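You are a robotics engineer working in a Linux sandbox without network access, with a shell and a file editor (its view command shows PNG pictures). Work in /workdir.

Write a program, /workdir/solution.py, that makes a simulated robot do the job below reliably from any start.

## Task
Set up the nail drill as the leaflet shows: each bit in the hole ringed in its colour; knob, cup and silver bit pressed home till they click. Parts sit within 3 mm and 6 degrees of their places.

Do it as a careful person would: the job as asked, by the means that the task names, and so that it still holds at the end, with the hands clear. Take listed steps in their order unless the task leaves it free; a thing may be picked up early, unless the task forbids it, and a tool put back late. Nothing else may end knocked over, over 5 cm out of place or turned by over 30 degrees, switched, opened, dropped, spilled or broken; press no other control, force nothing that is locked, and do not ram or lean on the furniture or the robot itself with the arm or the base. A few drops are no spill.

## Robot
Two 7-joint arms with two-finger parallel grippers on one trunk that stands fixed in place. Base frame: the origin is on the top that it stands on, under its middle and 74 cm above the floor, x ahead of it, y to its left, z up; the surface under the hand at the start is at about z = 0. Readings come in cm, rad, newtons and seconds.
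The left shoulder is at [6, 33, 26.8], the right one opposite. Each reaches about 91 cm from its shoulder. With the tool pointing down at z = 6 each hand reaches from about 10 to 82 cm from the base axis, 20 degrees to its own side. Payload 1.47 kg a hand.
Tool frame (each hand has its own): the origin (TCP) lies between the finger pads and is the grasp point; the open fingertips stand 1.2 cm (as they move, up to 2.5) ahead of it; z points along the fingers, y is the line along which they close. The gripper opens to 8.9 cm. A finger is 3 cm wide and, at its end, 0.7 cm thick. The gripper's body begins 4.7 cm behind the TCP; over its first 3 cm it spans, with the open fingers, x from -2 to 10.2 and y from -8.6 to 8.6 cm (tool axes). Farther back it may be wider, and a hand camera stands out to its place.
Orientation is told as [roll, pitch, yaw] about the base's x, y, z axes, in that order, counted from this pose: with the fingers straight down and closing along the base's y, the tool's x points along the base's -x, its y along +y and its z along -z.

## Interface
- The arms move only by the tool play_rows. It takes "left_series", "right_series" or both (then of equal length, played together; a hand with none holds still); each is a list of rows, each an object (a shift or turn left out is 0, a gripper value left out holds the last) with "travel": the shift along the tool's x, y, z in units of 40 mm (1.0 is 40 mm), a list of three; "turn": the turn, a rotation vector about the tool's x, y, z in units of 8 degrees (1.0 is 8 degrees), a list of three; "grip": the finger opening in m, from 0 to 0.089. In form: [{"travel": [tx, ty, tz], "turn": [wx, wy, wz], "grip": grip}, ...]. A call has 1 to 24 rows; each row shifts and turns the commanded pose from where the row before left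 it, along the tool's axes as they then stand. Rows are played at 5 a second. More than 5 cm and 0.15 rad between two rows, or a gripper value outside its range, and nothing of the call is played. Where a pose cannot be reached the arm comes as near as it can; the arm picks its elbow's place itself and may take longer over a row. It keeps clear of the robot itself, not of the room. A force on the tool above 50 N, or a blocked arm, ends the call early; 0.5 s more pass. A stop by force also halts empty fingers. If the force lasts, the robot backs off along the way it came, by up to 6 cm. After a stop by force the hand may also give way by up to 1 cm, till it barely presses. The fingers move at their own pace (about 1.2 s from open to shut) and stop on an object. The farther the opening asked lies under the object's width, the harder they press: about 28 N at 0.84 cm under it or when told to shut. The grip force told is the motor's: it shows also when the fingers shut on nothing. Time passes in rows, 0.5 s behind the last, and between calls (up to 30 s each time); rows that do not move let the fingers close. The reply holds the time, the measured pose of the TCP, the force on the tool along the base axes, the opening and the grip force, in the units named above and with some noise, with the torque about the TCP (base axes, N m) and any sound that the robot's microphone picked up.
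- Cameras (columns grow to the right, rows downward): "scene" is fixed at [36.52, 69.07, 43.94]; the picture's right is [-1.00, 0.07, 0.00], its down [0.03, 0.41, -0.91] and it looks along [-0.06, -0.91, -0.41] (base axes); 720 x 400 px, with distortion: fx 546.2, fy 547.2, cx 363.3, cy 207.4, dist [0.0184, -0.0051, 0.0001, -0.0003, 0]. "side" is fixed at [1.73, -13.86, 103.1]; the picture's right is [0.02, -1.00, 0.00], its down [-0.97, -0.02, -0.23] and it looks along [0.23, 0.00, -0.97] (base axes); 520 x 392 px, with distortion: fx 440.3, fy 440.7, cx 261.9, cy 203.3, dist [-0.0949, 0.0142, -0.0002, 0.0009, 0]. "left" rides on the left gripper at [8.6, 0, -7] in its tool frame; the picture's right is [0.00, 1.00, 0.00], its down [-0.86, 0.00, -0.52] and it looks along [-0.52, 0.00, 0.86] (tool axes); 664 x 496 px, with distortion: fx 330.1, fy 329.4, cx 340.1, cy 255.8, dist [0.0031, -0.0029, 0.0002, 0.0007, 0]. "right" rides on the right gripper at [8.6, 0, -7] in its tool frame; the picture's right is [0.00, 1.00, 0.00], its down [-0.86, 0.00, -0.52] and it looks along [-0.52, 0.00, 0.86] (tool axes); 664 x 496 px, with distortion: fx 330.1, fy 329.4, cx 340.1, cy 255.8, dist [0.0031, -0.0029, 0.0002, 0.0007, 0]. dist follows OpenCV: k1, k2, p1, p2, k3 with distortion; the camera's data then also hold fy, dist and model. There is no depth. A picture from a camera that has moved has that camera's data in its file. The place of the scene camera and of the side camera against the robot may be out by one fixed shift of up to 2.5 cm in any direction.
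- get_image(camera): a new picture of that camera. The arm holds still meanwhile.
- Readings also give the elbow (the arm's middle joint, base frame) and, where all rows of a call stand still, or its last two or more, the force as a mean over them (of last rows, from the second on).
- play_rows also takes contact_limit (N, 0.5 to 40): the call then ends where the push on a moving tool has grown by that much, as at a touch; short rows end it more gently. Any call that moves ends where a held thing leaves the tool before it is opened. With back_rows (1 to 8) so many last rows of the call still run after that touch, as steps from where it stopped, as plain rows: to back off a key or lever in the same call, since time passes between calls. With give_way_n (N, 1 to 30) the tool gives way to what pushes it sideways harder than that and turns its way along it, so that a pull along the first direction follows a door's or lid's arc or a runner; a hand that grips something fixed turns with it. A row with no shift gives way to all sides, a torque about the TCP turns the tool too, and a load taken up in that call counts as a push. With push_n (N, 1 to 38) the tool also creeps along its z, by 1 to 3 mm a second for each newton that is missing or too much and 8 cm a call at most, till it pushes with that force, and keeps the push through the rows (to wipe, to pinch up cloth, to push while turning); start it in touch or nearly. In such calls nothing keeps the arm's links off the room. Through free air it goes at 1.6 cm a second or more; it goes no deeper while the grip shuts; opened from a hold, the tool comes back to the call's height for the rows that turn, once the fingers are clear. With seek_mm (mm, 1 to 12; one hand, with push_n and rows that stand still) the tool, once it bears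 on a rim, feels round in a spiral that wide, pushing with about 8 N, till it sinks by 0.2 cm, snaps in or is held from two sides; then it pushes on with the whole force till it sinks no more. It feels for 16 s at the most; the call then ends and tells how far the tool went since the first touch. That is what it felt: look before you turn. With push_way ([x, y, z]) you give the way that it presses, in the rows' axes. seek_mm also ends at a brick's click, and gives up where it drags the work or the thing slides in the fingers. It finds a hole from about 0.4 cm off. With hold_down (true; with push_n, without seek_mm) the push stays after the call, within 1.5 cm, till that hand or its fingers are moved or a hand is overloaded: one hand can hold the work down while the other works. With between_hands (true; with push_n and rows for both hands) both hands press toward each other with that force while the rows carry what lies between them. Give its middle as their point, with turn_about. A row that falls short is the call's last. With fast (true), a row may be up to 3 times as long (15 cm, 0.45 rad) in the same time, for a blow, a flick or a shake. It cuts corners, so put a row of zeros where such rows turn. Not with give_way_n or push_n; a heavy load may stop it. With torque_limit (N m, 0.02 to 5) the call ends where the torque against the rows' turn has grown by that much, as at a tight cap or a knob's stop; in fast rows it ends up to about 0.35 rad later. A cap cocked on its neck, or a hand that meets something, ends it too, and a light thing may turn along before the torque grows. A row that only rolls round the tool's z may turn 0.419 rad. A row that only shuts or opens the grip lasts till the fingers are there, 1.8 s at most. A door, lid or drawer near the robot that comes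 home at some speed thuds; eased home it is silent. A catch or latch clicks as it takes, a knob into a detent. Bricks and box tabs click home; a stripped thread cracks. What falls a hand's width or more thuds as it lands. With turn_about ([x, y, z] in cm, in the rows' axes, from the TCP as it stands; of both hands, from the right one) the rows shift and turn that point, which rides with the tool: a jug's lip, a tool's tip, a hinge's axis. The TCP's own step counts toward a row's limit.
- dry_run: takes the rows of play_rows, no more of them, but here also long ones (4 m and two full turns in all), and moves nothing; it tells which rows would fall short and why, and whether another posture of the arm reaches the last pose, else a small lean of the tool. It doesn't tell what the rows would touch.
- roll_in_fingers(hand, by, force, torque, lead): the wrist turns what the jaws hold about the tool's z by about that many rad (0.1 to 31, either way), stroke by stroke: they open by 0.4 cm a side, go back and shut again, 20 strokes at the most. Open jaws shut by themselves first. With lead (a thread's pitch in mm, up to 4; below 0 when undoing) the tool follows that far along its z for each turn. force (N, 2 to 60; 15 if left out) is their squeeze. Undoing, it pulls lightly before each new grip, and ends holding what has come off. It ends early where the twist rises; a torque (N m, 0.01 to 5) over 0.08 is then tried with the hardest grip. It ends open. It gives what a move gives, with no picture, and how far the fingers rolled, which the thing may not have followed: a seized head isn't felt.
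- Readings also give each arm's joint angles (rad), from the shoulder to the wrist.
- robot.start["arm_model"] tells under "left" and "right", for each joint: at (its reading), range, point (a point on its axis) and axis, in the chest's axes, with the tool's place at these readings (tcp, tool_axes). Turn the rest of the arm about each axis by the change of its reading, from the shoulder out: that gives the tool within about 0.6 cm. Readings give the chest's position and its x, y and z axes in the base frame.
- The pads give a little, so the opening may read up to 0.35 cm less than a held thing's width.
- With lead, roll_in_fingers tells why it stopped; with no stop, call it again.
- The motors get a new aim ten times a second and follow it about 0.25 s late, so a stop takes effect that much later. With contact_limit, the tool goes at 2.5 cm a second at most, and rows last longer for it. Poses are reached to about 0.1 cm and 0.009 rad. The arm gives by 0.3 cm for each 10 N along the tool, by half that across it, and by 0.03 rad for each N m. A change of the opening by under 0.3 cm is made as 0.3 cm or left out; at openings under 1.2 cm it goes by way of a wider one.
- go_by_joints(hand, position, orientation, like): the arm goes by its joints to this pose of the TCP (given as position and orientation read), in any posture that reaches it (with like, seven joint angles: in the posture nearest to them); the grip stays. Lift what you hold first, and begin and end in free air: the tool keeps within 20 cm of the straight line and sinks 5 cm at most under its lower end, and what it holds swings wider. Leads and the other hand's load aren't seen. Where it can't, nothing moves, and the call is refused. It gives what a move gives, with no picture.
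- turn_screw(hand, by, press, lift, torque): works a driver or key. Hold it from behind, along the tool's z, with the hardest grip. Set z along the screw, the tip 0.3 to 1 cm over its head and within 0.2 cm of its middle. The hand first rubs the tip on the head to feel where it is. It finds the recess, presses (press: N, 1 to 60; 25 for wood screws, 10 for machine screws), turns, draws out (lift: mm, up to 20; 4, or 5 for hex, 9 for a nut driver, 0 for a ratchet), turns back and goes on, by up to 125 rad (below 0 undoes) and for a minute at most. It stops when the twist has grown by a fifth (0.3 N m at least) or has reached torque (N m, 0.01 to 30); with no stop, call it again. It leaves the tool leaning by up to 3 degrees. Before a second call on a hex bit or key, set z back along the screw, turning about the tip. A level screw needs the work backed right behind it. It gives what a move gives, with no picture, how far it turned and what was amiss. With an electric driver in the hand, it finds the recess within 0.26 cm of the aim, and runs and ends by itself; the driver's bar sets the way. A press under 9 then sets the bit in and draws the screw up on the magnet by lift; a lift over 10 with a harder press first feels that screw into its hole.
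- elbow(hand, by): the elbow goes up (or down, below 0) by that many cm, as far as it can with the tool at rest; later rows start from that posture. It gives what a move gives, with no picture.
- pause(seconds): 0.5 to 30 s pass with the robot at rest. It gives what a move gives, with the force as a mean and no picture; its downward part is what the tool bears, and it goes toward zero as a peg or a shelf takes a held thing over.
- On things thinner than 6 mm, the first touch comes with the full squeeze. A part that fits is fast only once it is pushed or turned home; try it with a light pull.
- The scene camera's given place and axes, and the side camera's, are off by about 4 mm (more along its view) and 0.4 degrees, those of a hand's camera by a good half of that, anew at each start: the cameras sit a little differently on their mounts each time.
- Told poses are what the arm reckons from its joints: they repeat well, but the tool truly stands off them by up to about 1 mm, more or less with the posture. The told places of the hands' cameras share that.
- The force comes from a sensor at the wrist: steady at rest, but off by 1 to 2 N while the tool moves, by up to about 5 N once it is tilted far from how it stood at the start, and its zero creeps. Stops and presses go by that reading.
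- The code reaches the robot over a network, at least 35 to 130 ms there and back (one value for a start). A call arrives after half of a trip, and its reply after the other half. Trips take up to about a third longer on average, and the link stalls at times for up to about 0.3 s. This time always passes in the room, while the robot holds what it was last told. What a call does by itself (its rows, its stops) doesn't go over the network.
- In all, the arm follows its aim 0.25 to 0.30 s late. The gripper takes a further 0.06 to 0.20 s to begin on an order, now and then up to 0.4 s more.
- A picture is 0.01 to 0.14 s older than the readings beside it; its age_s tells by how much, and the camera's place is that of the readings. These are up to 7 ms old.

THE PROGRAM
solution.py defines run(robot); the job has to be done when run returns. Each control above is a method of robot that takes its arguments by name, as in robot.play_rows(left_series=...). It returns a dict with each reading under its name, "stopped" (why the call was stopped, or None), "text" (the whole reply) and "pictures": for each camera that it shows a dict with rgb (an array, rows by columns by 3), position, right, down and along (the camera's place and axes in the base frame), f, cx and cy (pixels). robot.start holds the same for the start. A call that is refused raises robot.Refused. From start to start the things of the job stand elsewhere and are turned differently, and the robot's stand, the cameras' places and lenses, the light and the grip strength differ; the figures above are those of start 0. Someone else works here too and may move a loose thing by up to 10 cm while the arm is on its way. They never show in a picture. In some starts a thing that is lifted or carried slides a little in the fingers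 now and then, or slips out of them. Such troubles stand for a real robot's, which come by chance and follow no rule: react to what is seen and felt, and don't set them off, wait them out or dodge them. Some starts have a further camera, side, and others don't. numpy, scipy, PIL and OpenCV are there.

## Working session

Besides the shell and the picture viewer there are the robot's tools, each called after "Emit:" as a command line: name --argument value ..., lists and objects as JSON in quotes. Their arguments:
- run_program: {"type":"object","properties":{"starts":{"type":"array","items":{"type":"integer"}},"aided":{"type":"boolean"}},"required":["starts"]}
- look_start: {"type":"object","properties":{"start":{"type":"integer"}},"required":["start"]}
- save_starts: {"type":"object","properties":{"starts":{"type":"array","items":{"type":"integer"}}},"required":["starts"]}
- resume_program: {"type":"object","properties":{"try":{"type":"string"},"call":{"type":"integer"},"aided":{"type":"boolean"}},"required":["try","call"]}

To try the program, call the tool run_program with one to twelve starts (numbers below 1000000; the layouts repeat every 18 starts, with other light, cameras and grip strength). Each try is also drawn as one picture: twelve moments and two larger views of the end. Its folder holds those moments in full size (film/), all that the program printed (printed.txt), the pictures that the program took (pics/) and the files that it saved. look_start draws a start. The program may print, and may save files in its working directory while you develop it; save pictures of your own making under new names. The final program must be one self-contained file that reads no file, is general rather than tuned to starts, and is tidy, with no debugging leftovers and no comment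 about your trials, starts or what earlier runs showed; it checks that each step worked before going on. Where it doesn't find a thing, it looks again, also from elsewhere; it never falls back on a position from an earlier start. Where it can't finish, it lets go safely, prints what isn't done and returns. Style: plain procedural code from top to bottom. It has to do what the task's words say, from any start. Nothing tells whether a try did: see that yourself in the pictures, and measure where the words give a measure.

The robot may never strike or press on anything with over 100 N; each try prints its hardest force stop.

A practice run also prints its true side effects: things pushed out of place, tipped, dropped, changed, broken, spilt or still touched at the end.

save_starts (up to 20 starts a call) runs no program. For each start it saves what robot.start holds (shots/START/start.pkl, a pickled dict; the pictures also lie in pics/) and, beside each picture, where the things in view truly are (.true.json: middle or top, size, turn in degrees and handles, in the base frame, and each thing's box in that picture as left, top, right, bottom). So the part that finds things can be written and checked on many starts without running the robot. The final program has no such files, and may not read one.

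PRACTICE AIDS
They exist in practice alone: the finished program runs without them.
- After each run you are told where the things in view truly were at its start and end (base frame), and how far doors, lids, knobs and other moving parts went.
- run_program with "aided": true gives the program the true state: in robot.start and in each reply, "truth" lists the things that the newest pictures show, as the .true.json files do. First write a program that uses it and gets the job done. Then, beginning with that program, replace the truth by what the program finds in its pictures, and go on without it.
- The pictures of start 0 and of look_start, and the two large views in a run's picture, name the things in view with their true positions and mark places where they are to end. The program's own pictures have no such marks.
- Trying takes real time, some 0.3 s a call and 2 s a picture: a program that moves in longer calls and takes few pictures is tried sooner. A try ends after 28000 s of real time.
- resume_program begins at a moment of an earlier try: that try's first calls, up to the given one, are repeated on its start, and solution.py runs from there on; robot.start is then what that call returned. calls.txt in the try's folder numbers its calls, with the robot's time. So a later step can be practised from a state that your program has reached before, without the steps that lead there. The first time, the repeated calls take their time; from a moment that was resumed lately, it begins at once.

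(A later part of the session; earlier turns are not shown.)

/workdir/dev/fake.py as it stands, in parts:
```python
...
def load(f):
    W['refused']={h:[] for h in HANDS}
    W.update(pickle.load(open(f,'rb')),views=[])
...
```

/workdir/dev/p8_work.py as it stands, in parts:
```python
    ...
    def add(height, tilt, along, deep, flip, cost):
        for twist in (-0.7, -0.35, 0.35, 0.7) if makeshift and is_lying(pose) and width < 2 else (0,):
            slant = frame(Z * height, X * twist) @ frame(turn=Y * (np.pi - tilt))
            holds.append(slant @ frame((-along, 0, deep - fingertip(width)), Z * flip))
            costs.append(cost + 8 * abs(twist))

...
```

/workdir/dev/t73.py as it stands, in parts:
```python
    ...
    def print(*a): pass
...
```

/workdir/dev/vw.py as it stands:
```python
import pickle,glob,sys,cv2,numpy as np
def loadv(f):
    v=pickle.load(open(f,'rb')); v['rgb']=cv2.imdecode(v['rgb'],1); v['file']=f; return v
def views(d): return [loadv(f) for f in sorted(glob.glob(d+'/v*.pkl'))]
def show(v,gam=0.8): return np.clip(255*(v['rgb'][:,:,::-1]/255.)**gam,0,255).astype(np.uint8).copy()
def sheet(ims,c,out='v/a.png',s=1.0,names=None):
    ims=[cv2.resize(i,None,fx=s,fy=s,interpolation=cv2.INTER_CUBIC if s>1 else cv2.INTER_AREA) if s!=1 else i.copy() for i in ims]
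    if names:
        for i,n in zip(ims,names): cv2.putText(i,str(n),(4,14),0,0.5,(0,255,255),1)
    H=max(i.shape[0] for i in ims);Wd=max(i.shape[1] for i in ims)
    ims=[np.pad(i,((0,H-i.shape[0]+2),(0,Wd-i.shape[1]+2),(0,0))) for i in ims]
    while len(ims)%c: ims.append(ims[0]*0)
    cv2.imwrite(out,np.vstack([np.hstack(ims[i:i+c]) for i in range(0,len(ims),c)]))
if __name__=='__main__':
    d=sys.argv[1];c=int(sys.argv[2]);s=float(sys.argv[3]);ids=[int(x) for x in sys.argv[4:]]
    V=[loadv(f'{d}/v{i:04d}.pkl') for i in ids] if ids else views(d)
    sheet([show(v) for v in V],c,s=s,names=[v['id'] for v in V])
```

```bash
cd /workdir; ls shots/12 shots/12/pics; python - <<'E'
import json,glob
for f in sorted(glob.glob('shots/12/pics/*.true.json')):
    d=json.load(open(f))
    print(f)
    t=d if isinstance(d,list) else d.get('things',d)
    for x in t:
        print('  ',x)
    break
E
grep -rl "studio" shots/*/pics/*.true.json | head -3; cat dev/env.py; cat dev/t96.py | head -60
```

```text
shots/12:
pics
start.pkl

shots/12/pics:
000_left.json
000_left.png
000_left.true.json
000_right.json
000_right.png
000_right.true.json
000_scene.json
000_scene.png
000_scene.true.json
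000_side.json
000_side.png
000_side.true.json
shots/12/pics/000_left.true.json
   {'name': 'bit block', 'centre': [30.8, 24.3, 1.7], 'size': [15.0, 5.0, 3.4], 'yaw': 64.0, 'tilt': 0, 'foot_top_z': [0.0, 3.4], 'box': [353, -3, 523, 76]}
   {'name': 'green bullet bit', 'centre': [26.5, 5.2, 3.0], 'size': [1.0, 1.0, 4.7], 'yaw': -177.0, 'tilt': 3, 'foot_top_z': [0.6, 5.3]}
   {'name': 'yellow barrel bit', 'centre': [16.9, 4.7, 2.8], 'size': [1.0, 1.0, 4.4], 'yaw': -177.0, 'tilt': 3, 'foot_top_z': [0.6, 5.0]}
   {'name': 'pink cone bit', 'centre': [32.9, 5.6, 2.8], 'size': [0.9, 0.9, 4.3], 'yaw': -177.0, 'tilt': 3, 'foot_top_z': [0.6, 4.9], 'box': [203, 24, 219, 38]}
   {'name': 'blue ball bit', 'centre': [20.5, -5.7, 0.4], 'size': [1.1, 1.1, 3.7], 'yaw': 43.0, 'tilt': 82, 'foot_top_z': [-0.4, 1.2]}
   {'name': 'white flame bit', 'centre': [29.7, 5.4, 2.8], 'size': [0.8, 0.8, 4.4], 'yaw': -177.0, 'tilt': 3, 'foot_top_z': [0.6, 5.0]}
   {'name': 'red drum bit', 'centre': [14.3, -5.2, 0.6], 'size': [1.2, 1.2, 3.7], 'yaw': 53.0, 'tilt': 90, 'foot_top_z': [0.0, 1.2]}
   {'name': 'wire brush', 'centre': [36.0, 5.7, 3.7], 'size': [1.2, 1.2, 6.2], 'yaw': -177.0, 'tilt': 0, 'foot_top_z': [0.6, 6.8], 'box': [200, 64, 233, 82]}
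   {'name': 'orange sanding sleeve', 'centre': [69.3, 10.1, 1.0], 'size': [1.3, 1.3, 1.9], 'yaw': 86.0, 'tilt': 0, 'foot_top_z': [0.0, 1.9], 'box': [293, 323, 303, 337]}
   {'name': 'orange sanding sleeve', 'centre': [67.2, -23.8, 1.0], 'size': [1.3, 1.3, 1.9], 'yaw': 92.0, 'tilt': 0, 'foot_top_z': [0.0, 1.9], 'box': [53, 311, 70, 326]}
   {'name': 'purple sanding sleeve', 'centre': [58.4, 19.3, 1.0], 'size': [1.3, 1.3, 1.9], 'yaw': -110.0, 'tilt': 0, 'foot_top_z': [0.0, 1.9], 'box': [358, 261, 368, 276]}
   {'name': 'purple sanding sleeve', 'centre': [49.1, -10.6, 1.0], 'size': [1.3, 1.3, 1.9], 'yaw': 94.0, 'tilt': 0, 'foot_top_z': [0.0, 1.9], 'box': [97, 194, 117, 209]}
   {'name': 'clear hood', 'centre': [40.9, -23.4, 2.8], 'size': [15.7, 5.7, 5.5], 'yaw': -12.0, 'tilt': 0, 'foot_top_z': [0.0, 5.5], 'box': [-5, 142, 13, 206]}
   {'name': 'drill handpiece', 'centre': [85.0, 7.9, 1.8], 'size': [2.4, 2.4, 12.0], 'yaw': 88.0, 'tilt': 90, 'foot_top_z': [0.4, 3.2], 'box': [281, 373, 297, 427]}
   {'name': 'speed knob', 'centre': [47.6, 14.2, 0.9], 'size': [2.8, 2.8, 1.7], 'yaw': 119.0, 'tilt': 0, 'foot_top_z': [0.0, 1.7], 'box': [309, 175, 334, 203]}
   {'name': 'charging cup', 'centre': [77.7, 15.4, 1.8], 'size': [3.6, 3.6, 4.4], 'yaw': 176.0, 'tilt': 90, 'foot_top_z': [0.0, 3.6], 'box': [322, 355, 346, 392]}
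import sys,os,pickle,glob,time,json
sys.path.insert(0,'/workdir/dev')
for _f in sorted(glob.glob('/workdir/'+os.environ.get('SRC','dev')+'/p[0-9]_*.py')): exec(compile(open(_f).read(),_f,'exec'))
from vw import *
np.set_printoptions(precision=3,suppress=True,linewidth=180)
class _R: Refused=KeyboardInterrupt
def setup(layout=0):
    r=_R(); r.start=pickle.load(open(f'/workdir/shots/{layout%18}/start.pkl','rb')); begin(r)
setup(0)
def oldview(f,hand,width=8.87):
    p=pickle.load(open(f,'rb')); cam=told_camera(p)
    return prepare(dict(hand=hand,rgb=p['rgb'],tool=cam@inv(W['told mount'][hand]),camera=cam,focal=np.array([p['f'],p['fy']]),centre=np.array([p['cx'],p['cy']]),dist=p['dist'],width=width,id=os.path.basename(f)[:-4]))
_prep=prepare
def prepare(v):
    if 'other hand' not in v:
        o=other_hand(v['hand']);v['other hand']=hand_slabs(tool_poses(o,v['q'][o])[0],8.9) if 'q' in v else []
    return _prep(v)
def log(*a):
    if os.environ.get("V"): print(*a)
def lv(d,i): return prepare(loadv(f'{d}/v{i:04d}.pkl'))
def overlay(v,items,centre=None,h=None,size=440,others=(),gam=0.7,found=False):
    """items: list of (name, pose)"""
    P=[(n,p,contours(v,n,p,others)) for n,p in items]
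    if centre is None:
        n,p=items[0]; u=project(v,apply(p,model(n)['skin'])); centre=(u.min(0)+u.max(0))/2
        if h is None: h=max(14,(u.max(0)-u.min(0)).max()*0.62)
    s=size/(2*h)
    M=np.array([[s,0,size/2-s*centre[0]],[0,s,size/2-s*centre[1]]])
    im=cv2.warpAffine(show(v,gam),M,(size,size),flags=cv2.INTER_CUBIC)
    for n,p,(loc,st) in P:
        if not len(loc): continue
        a=project(v,apply(p,loc-st*0.22))@M[:,:2].T+M[:,2]; b=project(v,apply(p,loc+st*0.22))@M[:,:2].T+M[:,2]
        for x,y in zip(a,b): cv2.line(im,tuple(int(t*16) for t in x),tuple(int(t*16) for t in y),(0,255,0),1,cv2.LINE_AA,4)
    return im
def pp(p): return f"{p[:3,3].round(2)} z{p[:3,2].round(3)} yaw{np.degrees(yaw_of(p)):.1f}"
TN={'nail drill base':'base','bit block':'block','green bullet bit':'green bit','yellow barrel bit':'yellow bit','blue ball bit':'blue bit','red drum bit':'red bit','wire brush':'brush','orange sanding sleeve':'orange sleeve','purple sanding sleeve':'purple sleeve','clear hood':'hood','drill handpiece':'handpiece','speed knob':'knob','charging cup':'cup','bit strip':'rack','pink cone bit':'pink bit','white flame bit':'white bit','handpiece rest':'rest','silver carbide bit':'silver bit','nail drill leaflet':'leaflet'}
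def true_pose(x):
    n=TN[x['name']]; R=rot(Z*np.radians(x['yaw']))@rot(X*np.radians(x['tilt'] if x['tilt']>10 else 0))
    if n=='leaflet': return n,frame(x['centre'],R)@frame((0,-x['size'][1]/2,-x['size'][2]/2))
    p=frame(x['centre'],R)@frame((0,0,-x['size'][2]/2))
    if x['tilt']==0 and x['foot_top_z'][0]==0: p[2,3]=0
    return n,p
def truth_of(V):
    T={}
    for v in V:
        for x in v.get('truth') or []:
            if x['name'] not in TN: print('unknown',x);continue
            n,p=true_pose(x)
            if 'sleeve' in n:
                k=[m for m in T if m.startswith(n) and np.linalg.norm(T[m][:3,3]-p[:3,3])<1]
                n=k[0] if k else n+' '+str(1+sum(m.startswith(n) for m in T))
            T.setdefault(n,p)
    return T
exec(open('/workdir/dev/env.py').read())
d='/workdir/runs/'+sys.argv[1]; setup(int(d.split('start')[1])); lo,hi=int(sys.argv[2]),int(sys.argv[3]); P=np.array(eval(sys.argv[4]),float); key=sys.argv[5]
ims=[]
for f in sorted(glob.glob(d+'/v*.pkl')):
    c=int(f[-8:-4])
    if lo<=c<=hi:
        v=lv(d,c); u=project(v,P)
        if 0<u[0]<664 and 0<u[1]<440:
            im=overlay(v,[],centre=u,h=scale_at(v,P)*6,size=400); cv2.putText(im,str(c),(4,14),0,0.5,(0,0,255),1); ims.append(im)
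            print(c,[(x['centre'],x['yaw'],x['tilt']) for x in v.get('truth') or [] if key in x['name']], v['camera'][:3,3].round(0))
sheet(ims[:8],4)
```

```bash
cd /workdir; cat dev/p1_kin.py; cat runs/034_start120/pics/$(ls runs/034_start120/pics | grep json | sed -n 20p); ls runs/034_start120/pics | head -30
```

```text
"""Sets up the nail drill station as its leaflet shows. Lengths are in cm, angles in rad.

The hands' cameras find the parts by colour and measure them by their edges. One hand brings each part over its
seat while the other watches from a second side; the part is lowered by feel, pressed home, and measured again.
"""
import cv2
import numpy as np
from scipy import ndimage
from scipy.optimize import linear_sum_assignment
from scipy.spatial.transform import Rotation

HANDS = ("left", "right")
SIDE = {"left": 1, "right": -1}
X, Y, Z = np.eye(3)
TOOL_DOWN = np.diag([-1.0, 1.0, -1.0])
OPEN = 8.9
ELBOW_RESERVE = 0.1
# All that is known about the robot and the table; begin() tells its entries.
W = {}


# ---------------------------------------------------------------- geometry

def unit(v):
    return v / np.linalg.norm(v, axis=-1, keepdims=True)


def rot(vector):
    return Rotation.from_rotvec(vector).as_matrix()


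def frame(place=(0, 0, 0), turn=(0, 0, 0)):
    """A pose from a place and a rotation vector or matrix."""
    pose = np.eye(4)
    pose[:3, :3] = rot(turn) if np.ndim(turn) == 1 else turn
    pose[:3, 3] = place
    return pose


def axis_frame(place, axis):
    """A pose whose z is the axis and whose y is level."""
    z = unit(np.asarray(axis, float))
    y = unit(np.cross(Z, z)) if abs(z[2]) < 0.999 else unit(np.cross(z, X))
    return frame(place, np.column_stack([np.cross(y, z), y, z]))


def inv(pose):
    return np.linalg.inv(pose)


def apply(pose, points):
    return np.asarray(points, float) @ np.swapaxes(pose[..., :3, :3], -1, -2) + (
        pose[:3, 3] if pose.ndim == 2 else pose[:, None, :3, 3])


def shifted(pose, shift):
    pose = pose.copy()
    pose[..., :3, 3] += shift
    return pose


def turn_between(a, b):
    return Rotation.from_matrix(b[..., :3, :3] @ np.swapaxes(a[..., :3, :3], -1, -2)).as_rotvec()


def between(a, b, share):
    return frame(a[:3, 3] + share * (b[:3, 3] - a[:3, 3]), rot(share * turn_between(a, b)) @ a[:3, :3])


def circle(radius, count=12):
    return radius * rot(np.outer(np.arange(count) * 2 * np.pi / count, Z)) @ X


def yaw_of(pose):
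    return np.arctan2(pose[1, 0], pose[0, 0])


# ---------------------------------------------------------------- the arms

# Balls that cover the upright right arm: link, place from the shoulder, radius.
ARM_BALLS = np.array([
    (1, 0, 0, -7, 5), (1, 0, 0, 0, 5), (1, 0, 4, 0, 5),
    (2, 0, 8, 0, 5), (2, 0, 8, 7, 5), (2, 0, 8, 13, 5), (2, 0, 4, 13, 5), (2, 0, 0, 14, 5),
    (3, 0, 0, 19, 4.8), (3, 2, 0, 24, 4.8), (3, 5.2, 0, 29.3, 5), (3, 5.2, -3, 29.3, 5),
    (4, 5.2, -7, 29.3, 4.8), (4, 1.5, -7, 34, 4.8), (4, -2.5, -6, 39, 4.8), (4, -2.5, -1, 40, 4.8),
    (4, -2.5, 0, 45, 4.6), (5, -2.5, 0, 50, 4.4), (5, -2.5, -4, 54, 3.8), (5, -2.5, -6.5, 59, 3.6),
    (5, -2.5, -6, 63.5, 4.2), (6, -2.5, 0, 63.5, 4.6), (6, -6.5, 0, 63.5, 4.6), (6, -10.1, 0, 61, 4.4),
    (6, -10.1, 0, 65, 4.4), (6, -10.1, 0, 69, 4.4)])
WRIST_BALL = 17  # the first of them that belongs to the wrist
# Balls that cover the gripper's body and its camera, in the tool frame.
BODY_BALLS = np.array(
    [(0, 0, -16, 4.4), (0, 1.6, -12, 4), (0, -1.6, -12, 4)]
    + [(0, y, -8, 3.2) for y in (-2.7, 0, 2.7)] + [(0, y, -6.2, 1.9) for y in (-3.6, 0, 3.6)]
    + [(-4.4, y, z, 1.9) for y in (-1, 1) for z in (-9, -12)]
    + [(8.6, 0, -7, 2.0), (9.6, 0, -8.6, 2.0), (6.5, 0, -9.5, 1.1), (4.6, 0, -10.7, 1.1)])


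def fingertip(width):
    """How far the fingertips stand ahead of the TCP at an opening."""
    return np.sqrt(30.25 - (width / 2 - 0.9) ** 2) - 2.98


def finger_poses(width):
    """The two fingers in the tool frame: the origin at the pad's tip, y along the finger and z outward."""
    return [frame((0.07, side * width / 2, fingertip(width) - 0.12), np.column_stack([-side * X, Z, side * Y]))
            for side in (-1, 1)]


def hand_balls(width):
    """Balls that cover the hand at an opening, in the tool frame; the fingers come last."""
    tip, y = fingertip(width), width / 2
    finger = [(x, y + 0.33, tip - z, 0.33) for x in (-1.25, -0.62, 0, 0.62, 1.25) for z in (0.33, 1.0, 1.8, 2.7, 3.6)]
    finger += [(x, y + 0.85, tip - z, 0.5) for x in (-0.4, 0.4) for z in (1.3, 2.2, 3.2)]
    finger += [(x, y + 1.2, tip - 4.8, 0.9) for x in (-0.7, 0.7)]
    finger += [(0, y + 2.8, tip - 6.0, 1.2), (0, 5.0 + 0.42 * width * (1 - width / 33), tip - 7.4, 1.3)]
    finger = np.array(finger)
    return np.vstack([BODY_BALLS, finger, finger * (1, -1, 1, 1)])


def link_poses(hand, q):
    """How each link stands against the upright arm, for many postures at once."""
    arm = W["arm"][hand]
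    q = np.atleast_2d(q)
    step = np.tile(np.eye(4), (len(q), 7, 1, 1))
    step[..., :3, :3] += np.sin(q)[..., None, None] * arm["k"] + (1 - np.cos(q))[..., None, None] * arm["kk"]
    step[..., :3, 3] = arm["point"] - (step[..., :3, :3] @ arm["point"][..., None])[..., 0]
    for i in range(1, 7):
        step[:, i] = step[:, i - 1] @ step[:, i]
    return step


def read_arms(start):
    """Turns the told arm model back to the upright posture."""
    W["arm"] = {}
    for hand in HANDS:
        told = start["arm_model"][hand]
        axis, point = unit(np.array(told["axis"])), np.array(told["point"]) + start["chest position"]
        tool = frame(np.add(told["tcp"], start["chest position"]),
                     Rotation.from_matrix(np.transpose(told["tool_axes"])).as_matrix())
        for i in range(7):
            back = frame(point[i]) @ frame(turn=-told["at"][i] * axis[i]) @ frame(-point[i])
            axis[i + 1:], point[i + 1:] = axis[i + 1:] @ back[:3, :3].T, apply(back, point[i + 1:])
            tool = back @ tool
        k = np.array([np.cross(np.eye(3), a) for a in axis])
        W["arm"][hand] = dict(axis=axis, point=point, tool=tool, k=k, kk=k @ k, range=np.array(told["range"]).T)
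        W["arm"][hand]["range"][1, 3] -= ELBOW_RESERVE


def tool_poses(hand, q):
    return link_poses(hand, q)[:, 6] @ W["arm"][hand]["tool"]


def arm_balls(hand, links):
    arm = W["arm"][hand]
    centres = np.c_[ARM_BALLS[:, 1:4] * (1, arm["axis"][0, 2], 1) + arm["point"][0], np.ones(len(ARM_BALLS))]
    return (links[:, ARM_BALLS[:, 0].astype(int) - 1] @ centres[..., None])[..., :3, 0]


def solve(hand, goals, q, rounds):
    """Damped least squares from postures q to tool poses; tells which of them arrived."""
    arm = W["arm"][hand]
    low, high = arm["range"] + [[0.06], [-0.06]]
    for step in range(rounds + 1):
        links = link_poses(hand, q)
        tool = links[:, 6] @ arm["tool"]
        miss = np.c_[goals[..., :3, 3] - tool[:, :3, 3], 20 * turn_between(tool, goals)]
        if step == rounds:
            return q, np.abs(miss).max(1) < 0.1
        axes = (links[..., :3, :3] @ arm["axis"][..., None])[..., 0]
        points = (links[..., :3, :3] @ arm["point"][..., None])[..., 0] + links[..., :3, 3]
        effect = np.concatenate([np.cross(axes, tool[:, None, :3, 3] - points), 20 * axes], 2)
        effect *= np.clip(np.minimum(q - low, high - q) / 0.3, 0.3, 1)[..., None]
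        change = (effect @ np.linalg.solve(effect.transpose(0, 2, 1) @ effect + 2 * np.eye(6), miss[..., None]))[..., 0]
        change *= np.clip(np.minimum(q - low, high - q) / 0.3, 0.3, 1)
        q = np.clip(q + change / np.maximum(1, np.abs(change).max(1, keepdims=True) / 0.6), low, high)


def first_guesses(hand, goals):
    """For each tool pose, postures with the elbow upright or leaning and the wrist either way round."""
    arm = W["arm"][hand]
    wrist = goals[:, :3, 3] - 25 * goals[:, :3, 2] - arm["point"][0]
    heading = np.arctan2(wrist[:, 1], wrist[:, 0]) * arm["axis"][0, 2]
    stretch = np.clip(np.linalg.norm(wrist, axis=1) / 64, 0.2, 0.98)
    bend = 2 * np.arccos(stretch) + 0.3
    lift = np.pi / 2 - np.arcsin(unit(wrist)[:, 2]) - np.arccos(stretch)
    guesses = []
    for lean, flip in ((0, 0), (0.8, 0), (-0.8, 0), (0, 1.7), (0, -1.7), (0.8, -1.7), (-0.8, 1.7)):
        q = np.zeros((len(goals), 7))
        q[:, 0], q[:, 1], q[:, 2], q[:, 3], q[:, 4] = heading - lean, lift, lean, bend, flip
        q[:, 5] = np.pi - bend - lift
        rest = turn_between(tool_poses(hand, q), goals)
        q[:, 6] = np.sum(rest * goals[:, :3, 2], 1) * arm["axis"][6, 2]
        guesses.append(np.clip(q, *(arm["range"] + [[0.2], [-0.2]])))
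    return np.stack(guesses, 1)
{"position": [66.29, 23.07, 14.36], "right": [0.8089, -0.588, -0.0029], "down": [-0.0713, -0.1029, 0.9921], "along": [-0.5836, -0.8023, -0.1251], "f": 330.1, "cx": 340.1, "cy": 255.8, "fy": 329.4, "dist": [0.0031, -0.0029, 0.0002, 0.0007, 0], "model": "radial", "age_s": 0.029}000_left.json
000_left.png
000_right.json
000_right.png
000_scene.json
000_scene.png
000_side.json
000_side.png
002_left.json
002_left.png
004_left.json
004_left.png
006_left.json
006_left.png
011_right.json
011_right.png
013_right.json
013_right.png
015_right.json
015_right.png
022_right.json
022_right.png
027_left.json
027_left.png
029_right.json
029_right.png
032_left.json
032_left.png
039_left.json
039_left.png
```

```bash
cd /workdir; grep -l "studio" shots/*/pics/*.true.json | head; python - <<'E'
import json,glob
names={}
for f in sorted(glob.glob('shots/*/pics/*.true.json')):
    d=json.load(open(f))
    t=d if isinstance(d,list) else d.get('things',d)
    for x in t:
        names.setdefault(x['name'],set()).add(f.split('/')[1])
for n,s in names.items(): print(n,sorted(s,key=int))
for f in sorted(glob.glob('shots/12/pics/*.true.json')):
    d=json.load(open(f))
    t=d if isinstance(d,list) else d.get('things',d)
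    for x in t:
        if 'leaf' in x['name'] or 'base' in x['name'] or 'list' in x['name']: print(f,x)
E
grep -rl "studio" runs/*/*.txt 2>/dev/null | head
```

```text
bit block ['0', '1', '2', '3', '4', '5', '6', '7', '8', '9', '10', '11', '12', '13', '14', '15', '16', '17']
green bullet bit ['0', '1', '2', '3', '4', '5', '6', '7', '8', '9', '10', '11', '12', '13', '14', '15', '16', '17']
yellow barrel bit ['0', '1', '2', '3', '4', '5', '6', '7', '8', '9', '10', '11', '12', '13', '14', '15', '16', '17']
pink cone bit ['0', '1', '2', '3', '4', '5', '6', '7', '8', '9', '10', '11', '12', '13', '14', '15', '16', '17']
blue ball bit ['0', '2', '3', '4', '5', '7', '8', '9', '10', '11', '12', '13', '14', '15', '16', '17']
white flame bit ['0', '1', '2', '3', '4', '5', '6', '7', '8', '9', '10', '11', '12', '13', '14', '15', '16', '17']
red drum bit ['0', '1', '2', '3', '4', '5', '6', '7', '8', '9', '10', '11', '12', '13', '14', '15', '16', '17']
wire brush ['0', '1', '2', '3', '4', '5', '6', '7', '8', '9', '10', '11', '12', '13', '14', '15', '16', '17']
orange sanding sleeve ['0', '1', '2', '3', '4', '5', '6', '7', '8', '9', '10', '11', '12', '13', '14', '15', '16', '17']
purple sanding sleeve ['0', '1', '2', '3', '4', '5', '6', '7', '8', '9', '10', '11', '12', '13', '14', '15', '16', '17']
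clear hood ['0', '1', '2', '3', '4', '5', '6', '7', '8', '9', '10', '11', '12', '13', '14', '15', '16', '17']
drill handpiece ['0', '1', '2', '3', '4', '5', '6', '7', '8', '9', '10', '11', '12', '13', '14', '15', '16', '17']
speed knob ['0', '1', '2', '3', '4', '5', '6', '7', '8', '9', '10', '11', '12', '13', '14', '15', '16', '17']
charging cup ['0', '1', '2', '3', '4', '5', '6', '7', '8', '9', '10', '11', '12', '13', '14', '15', '16', '17']
silver carbide bit ['1', '2', '6']
handpiece rest ['2']
```

View /workdir/runs/034_start120/film.png

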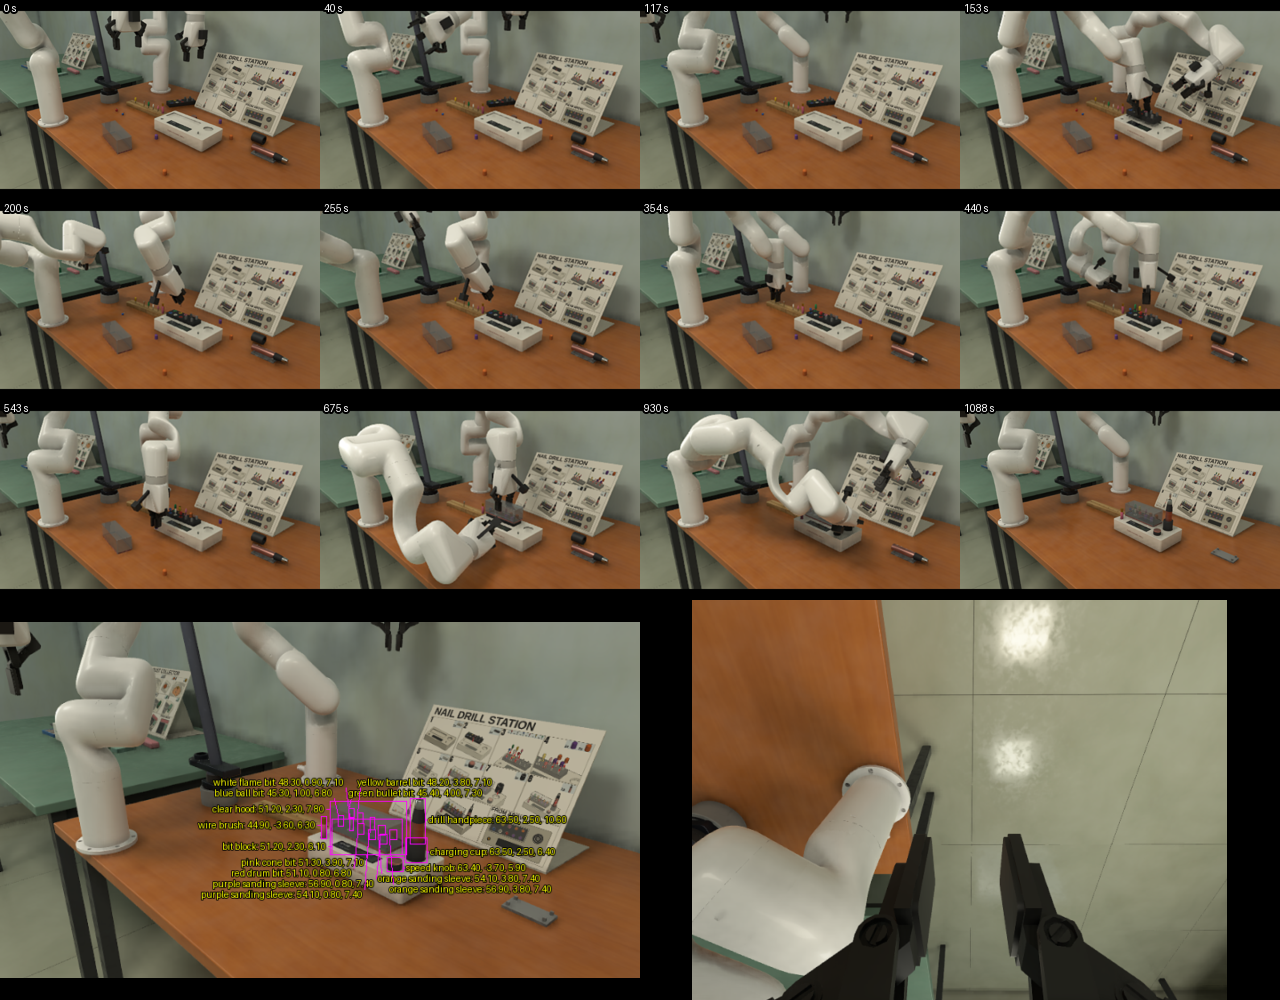

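```bash
cd /workdir; python - <<'E'
import cv2,glob,numpy as np,json
d='runs/034_start120/pics/'
fs=sorted(glob.glob(d+'*.png'))
print(len(fs))
sel=[d+'000_scene.png',d+'000_side.png']+[f for f in fs if int(f.split('/')[-1][:3])>0][:10]
ims=[]
for f in sel:
    im=cv2.resize(cv2.imread(f),(480,360)); cv2.putText(im,f.split('/')[-1],(4,14),0,0.5,(0,0,255),1); ims.append(im)
cv2.imwrite('v/a.png',np.vstack([np.hstack(ims[i:i+4]) for i in range(0,12,4)]))
E
```

```text
178
```

View /workdir/v/a.png

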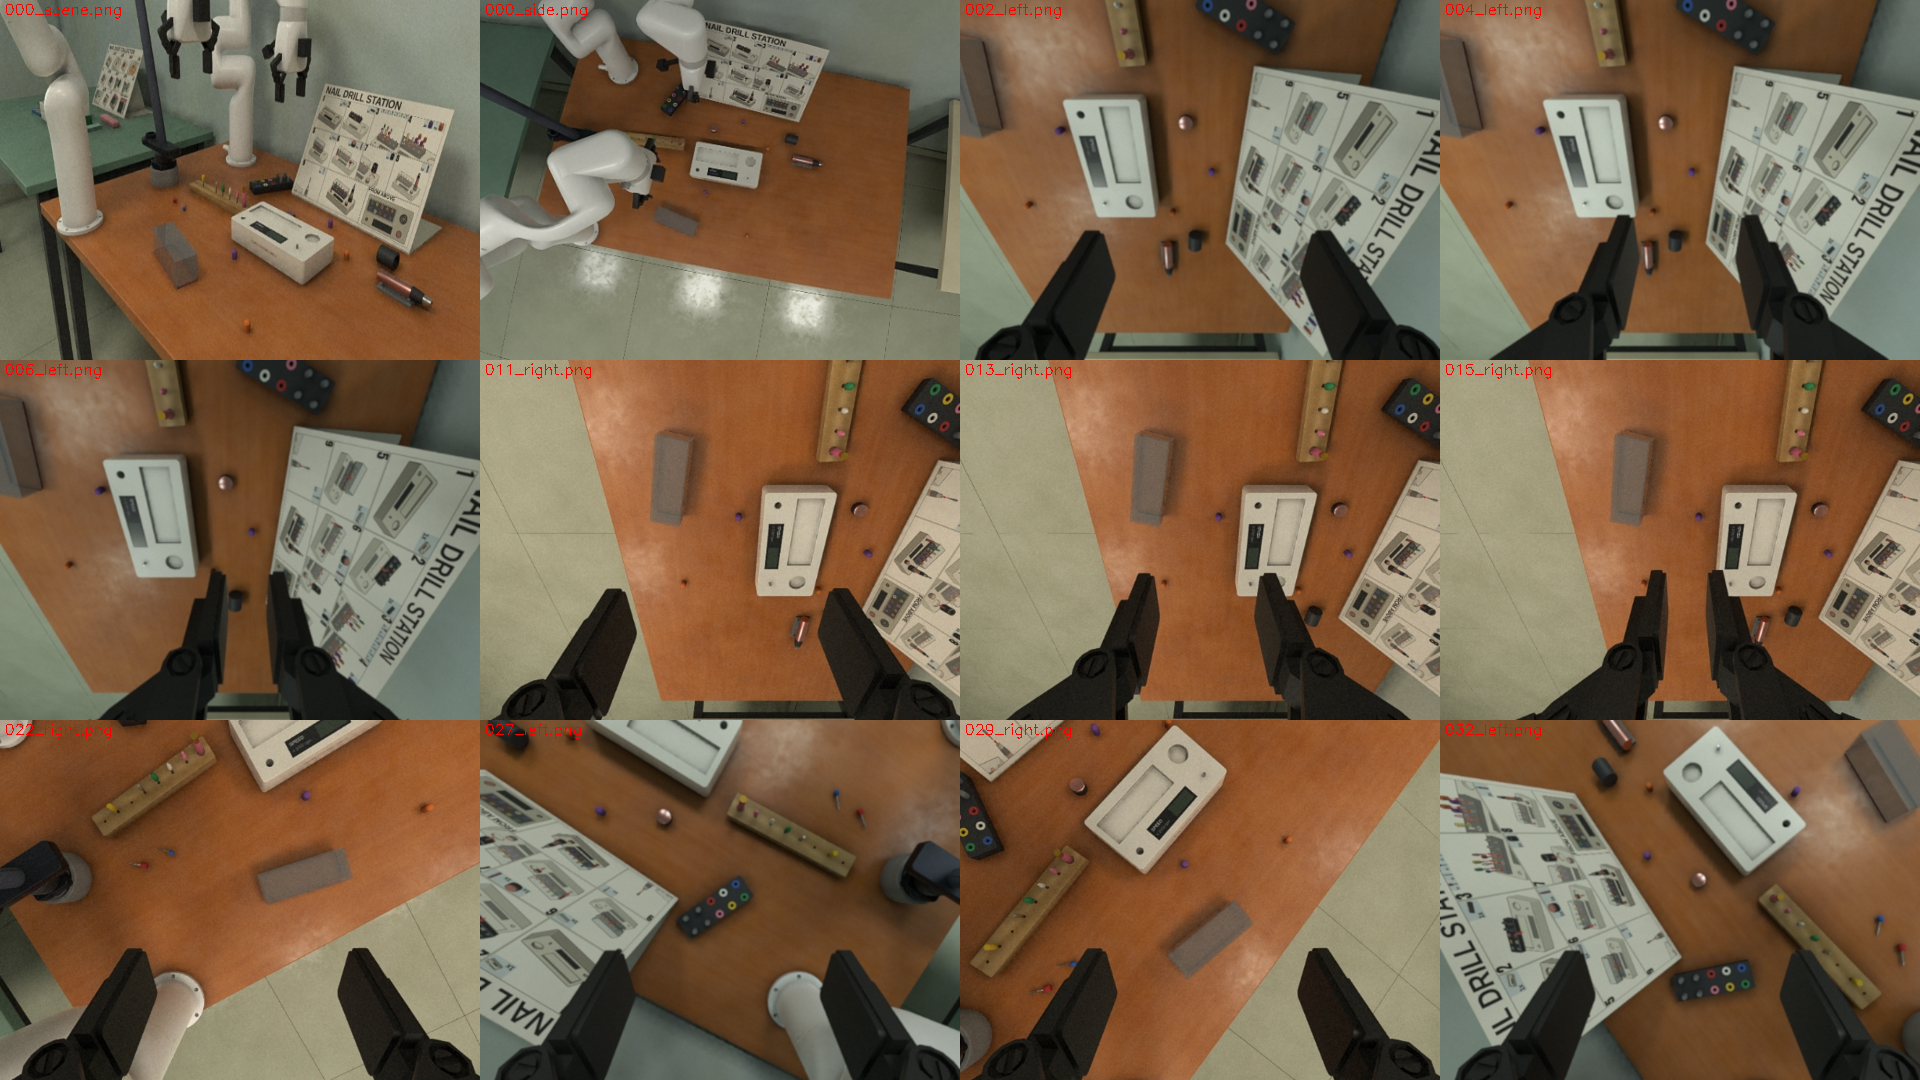

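```bash
cd /workdir; python - <<'E'
import cv2,glob,numpy as np,json
c=[]
for run in glob.glob('runs/0[23]*_start*'):
    n=int(run.split('start')[1])%18
    if n!=12: continue
    for f in sorted(glob.glob(run+'/pics/*.json')):
        if 'true' in f: continue
        j=json.load(open(f))
        a=np.array(j['along']); up=-np.array(j['down'])
        c.append((a[1]*0.6+a[2]+j['position'][2]/100,f[:-5]+'.png'))
c.sort(reverse=True)
ims=[]
for s,f in c[:60:5]:
    im=cv2.resize(cv2.imread(f),(480,360)); cv2.putText(im,f[5:],(4,14),0,0.5,(0,0,255),1); ims.append(im)
cv2.imwrite('v/a.png',np.vstack([np.hstack(ims[i:i+4]) for i in range(0,12,4)]))
E
cat > solution.py <<'E'
def run(robot):
    s=robot.start
    for k in s:
        if k not in ("pictures","arm_model","truth"): print(k, s[k])
E
```

```text
(no output)
```

View /workdir/v/a.png

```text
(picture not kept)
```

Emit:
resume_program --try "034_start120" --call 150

```text
start 120: the program ran to its end; ended at 332 s after 0 calls; force stops 0; side effects: drill green is still touched; pressed on studio list with the arm or base; picture: runs/035_start120/film.png
truly, at the start (base frame, cm): bit block middle [30.8, 24.3, 1.7], turned 64.0 degrees; green bullet bit middle [26.5, 5.2, 3.0], turned -177.0 degrees; yellow barrel bit middle [16.9, 4.7, 2.8], turned -177.0 degrees; pink cone bit middle [32.9, 5.6, 2.8], turned -177.0 degrees; blue ball bit middle [20.5, -5.7, 0.4], turned 43.0 degrees; white flame bit middle [29.7, 5.4, 2.8], turned -177.0 degrees; red drum bit middle [14.3, -5.2, 0.6], turned 53.0 degrees; wire brush middle [36.0, 5.7, 3.7], turned -177.0 degrees; orange sanding sleeve middle [69.3, 10.1, 1.0], turned 86.0 degrees; orange sanding sleeve middle [67.2, -23.8, 1.0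], turned 92.0 degrees; purple sanding sleeve middle [58.4, 19.3, 1.0], turned -110.0 degrees; purple sanding sleeve middle [49.1, -10.6, 1.0], turned 94.0 degrees; clear hood middle [40.9, -23.4, 2.8], turned -12.0 degrees; drill handpiece middle [85.0, 7.9, 1.8], turned 88.0 degrees; speed knob middle [47.6, 14.2, 0.9], turned 119.0 degrees; charging cup middle [77.7, 15.4, 1.8], turned 176.0 degrees
truly, at the end (base frame, cm): bit block middle [51.2, 2.5, 6.1], turned 0.0 degrees; green bullet bit middle [45.4, 4.0, 12.9], turned -113.0 degrees; yellow barrel bit middle [16.9, 4.7, 2.8], turned -177.0 degrees; pink cone bit middle [32.9, 5.6, 2.8], turned -177.0 degrees; blue ball bit middle [45.4, 1.0, 6.8], turned 178.0 degrees; white flame bit middle [29.7, 5.4, 2.8], turned -177.0 degrees; red drum bit middle [51.2, 1.0, 6.8], turned -173.0 degrees; wire brush middle [36.0, 5.7, 3.7], turned -177.0 degrees; orange sanding sleeve middle [69.3, 10.1, 1.0], turned 86.0 degrees; orange sanding sleeve middle [67.2, -23.8, 1.0], turned 92.0 degrees; purple sanding sleeve middle [58.4, 19.3, 1.0], turned -110.0 degrees; purple sanding sleeve middle [49.1, -10.6, 1.0], turned 94.0 degrees; clear hood middle [40.9, -23.4, 2.8], turned -12.0 degrees; drill handpiece middle [85.0, 7.9, 1.8], turned 88.0 degrees; speed knob middle [47.6, 14.2, 0.9], turned 119.0 degrees; charging cup middle [77.7, 15.4, 1.8], turned 176.0 degrees
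stopped None
text clock: 331.9
left_position: [26.69, 7.77, 11.65]
left_orientation: [-1.381, 0.845, 1.451]
left_contact_force: [0.6, -0.4, 1.8]
left_wrist_torque: [0.09, 0.25, 0.03]
left_width: 1.77
left_gripper_force: 0.0
left_joint angles: [1.372, 0.082, 0.295, 2.969, -1.728, 1.454, 2.327]
left_elbow: [6.01, 25.4, 55.61]
right_position: [45.4, 3.97, 15.71]
right_orientation: [-0.002, 0.024, -1.976]
right_contact_force: [-0.7, 0.2, 1.2]
right_wrist_torque: [-0.04, -0.11, 0.0]
right_width: 1.01
right_gripper_force: 27.3
right_joint angles: [0.74, 0.288, 0.01, 1.89, 0.01, 0.942, -0.422]
right_elbow: [15.79, -23.99, 53.41]
right joints allow a turn about the tool's z of: [3.665, -2.793]
chest position: [-0.0, -0.0, 26.8]
chest axes: [[1.0, 0.0, 0.0], [0.0, 1.0, 0.0], [0.0, 0.0, 1.0]]
hardest press of base, trunk or arm so far: 272 N
stops so far: 2
clock 331.9
left_position [26.69, 7.77, 11.65]
left_orientation [-1.381, 0.845, 1.451]
left_contact_force [0.6, -0.4, 1.8]
left_wrist_torque [0.09, 0.25, 0.03]
left_width 1.77
left_gripper_force 0.0
left_joint angles [1.372, 0.082, 0.295, 2.969, -1.728, 1.454, 2.327]
left_elbow [6.01, 25.4, 55.61]
right_position [45.4, 3.97, 15.71]
right_orientation [-0.002, 0.024, -1.976]
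right_contact_force [-0.7, 0.2, 1.2]
right_wrist_torque [-0.04, -0.11, 0.0]
right_width 1.01
right_gripper_force 27.3
right_joint angles [0.74, 0.288, 0.01, 1.89, 0.01, 0.942, -0.422]
right_elbow [15.79, -23.99, 53.41]
right joints allow a turn about the tool's z of [3.665, -2.793]
chest position [-0.0, -0.0, 26.8]
chest axes [[1.0, 0.0, 0.0], [0.0, 1.0, 0.0], [0.0, 0.0, 1.0]]
hardest press of base, trunk or arm so far 272 N
stops so far 2
```

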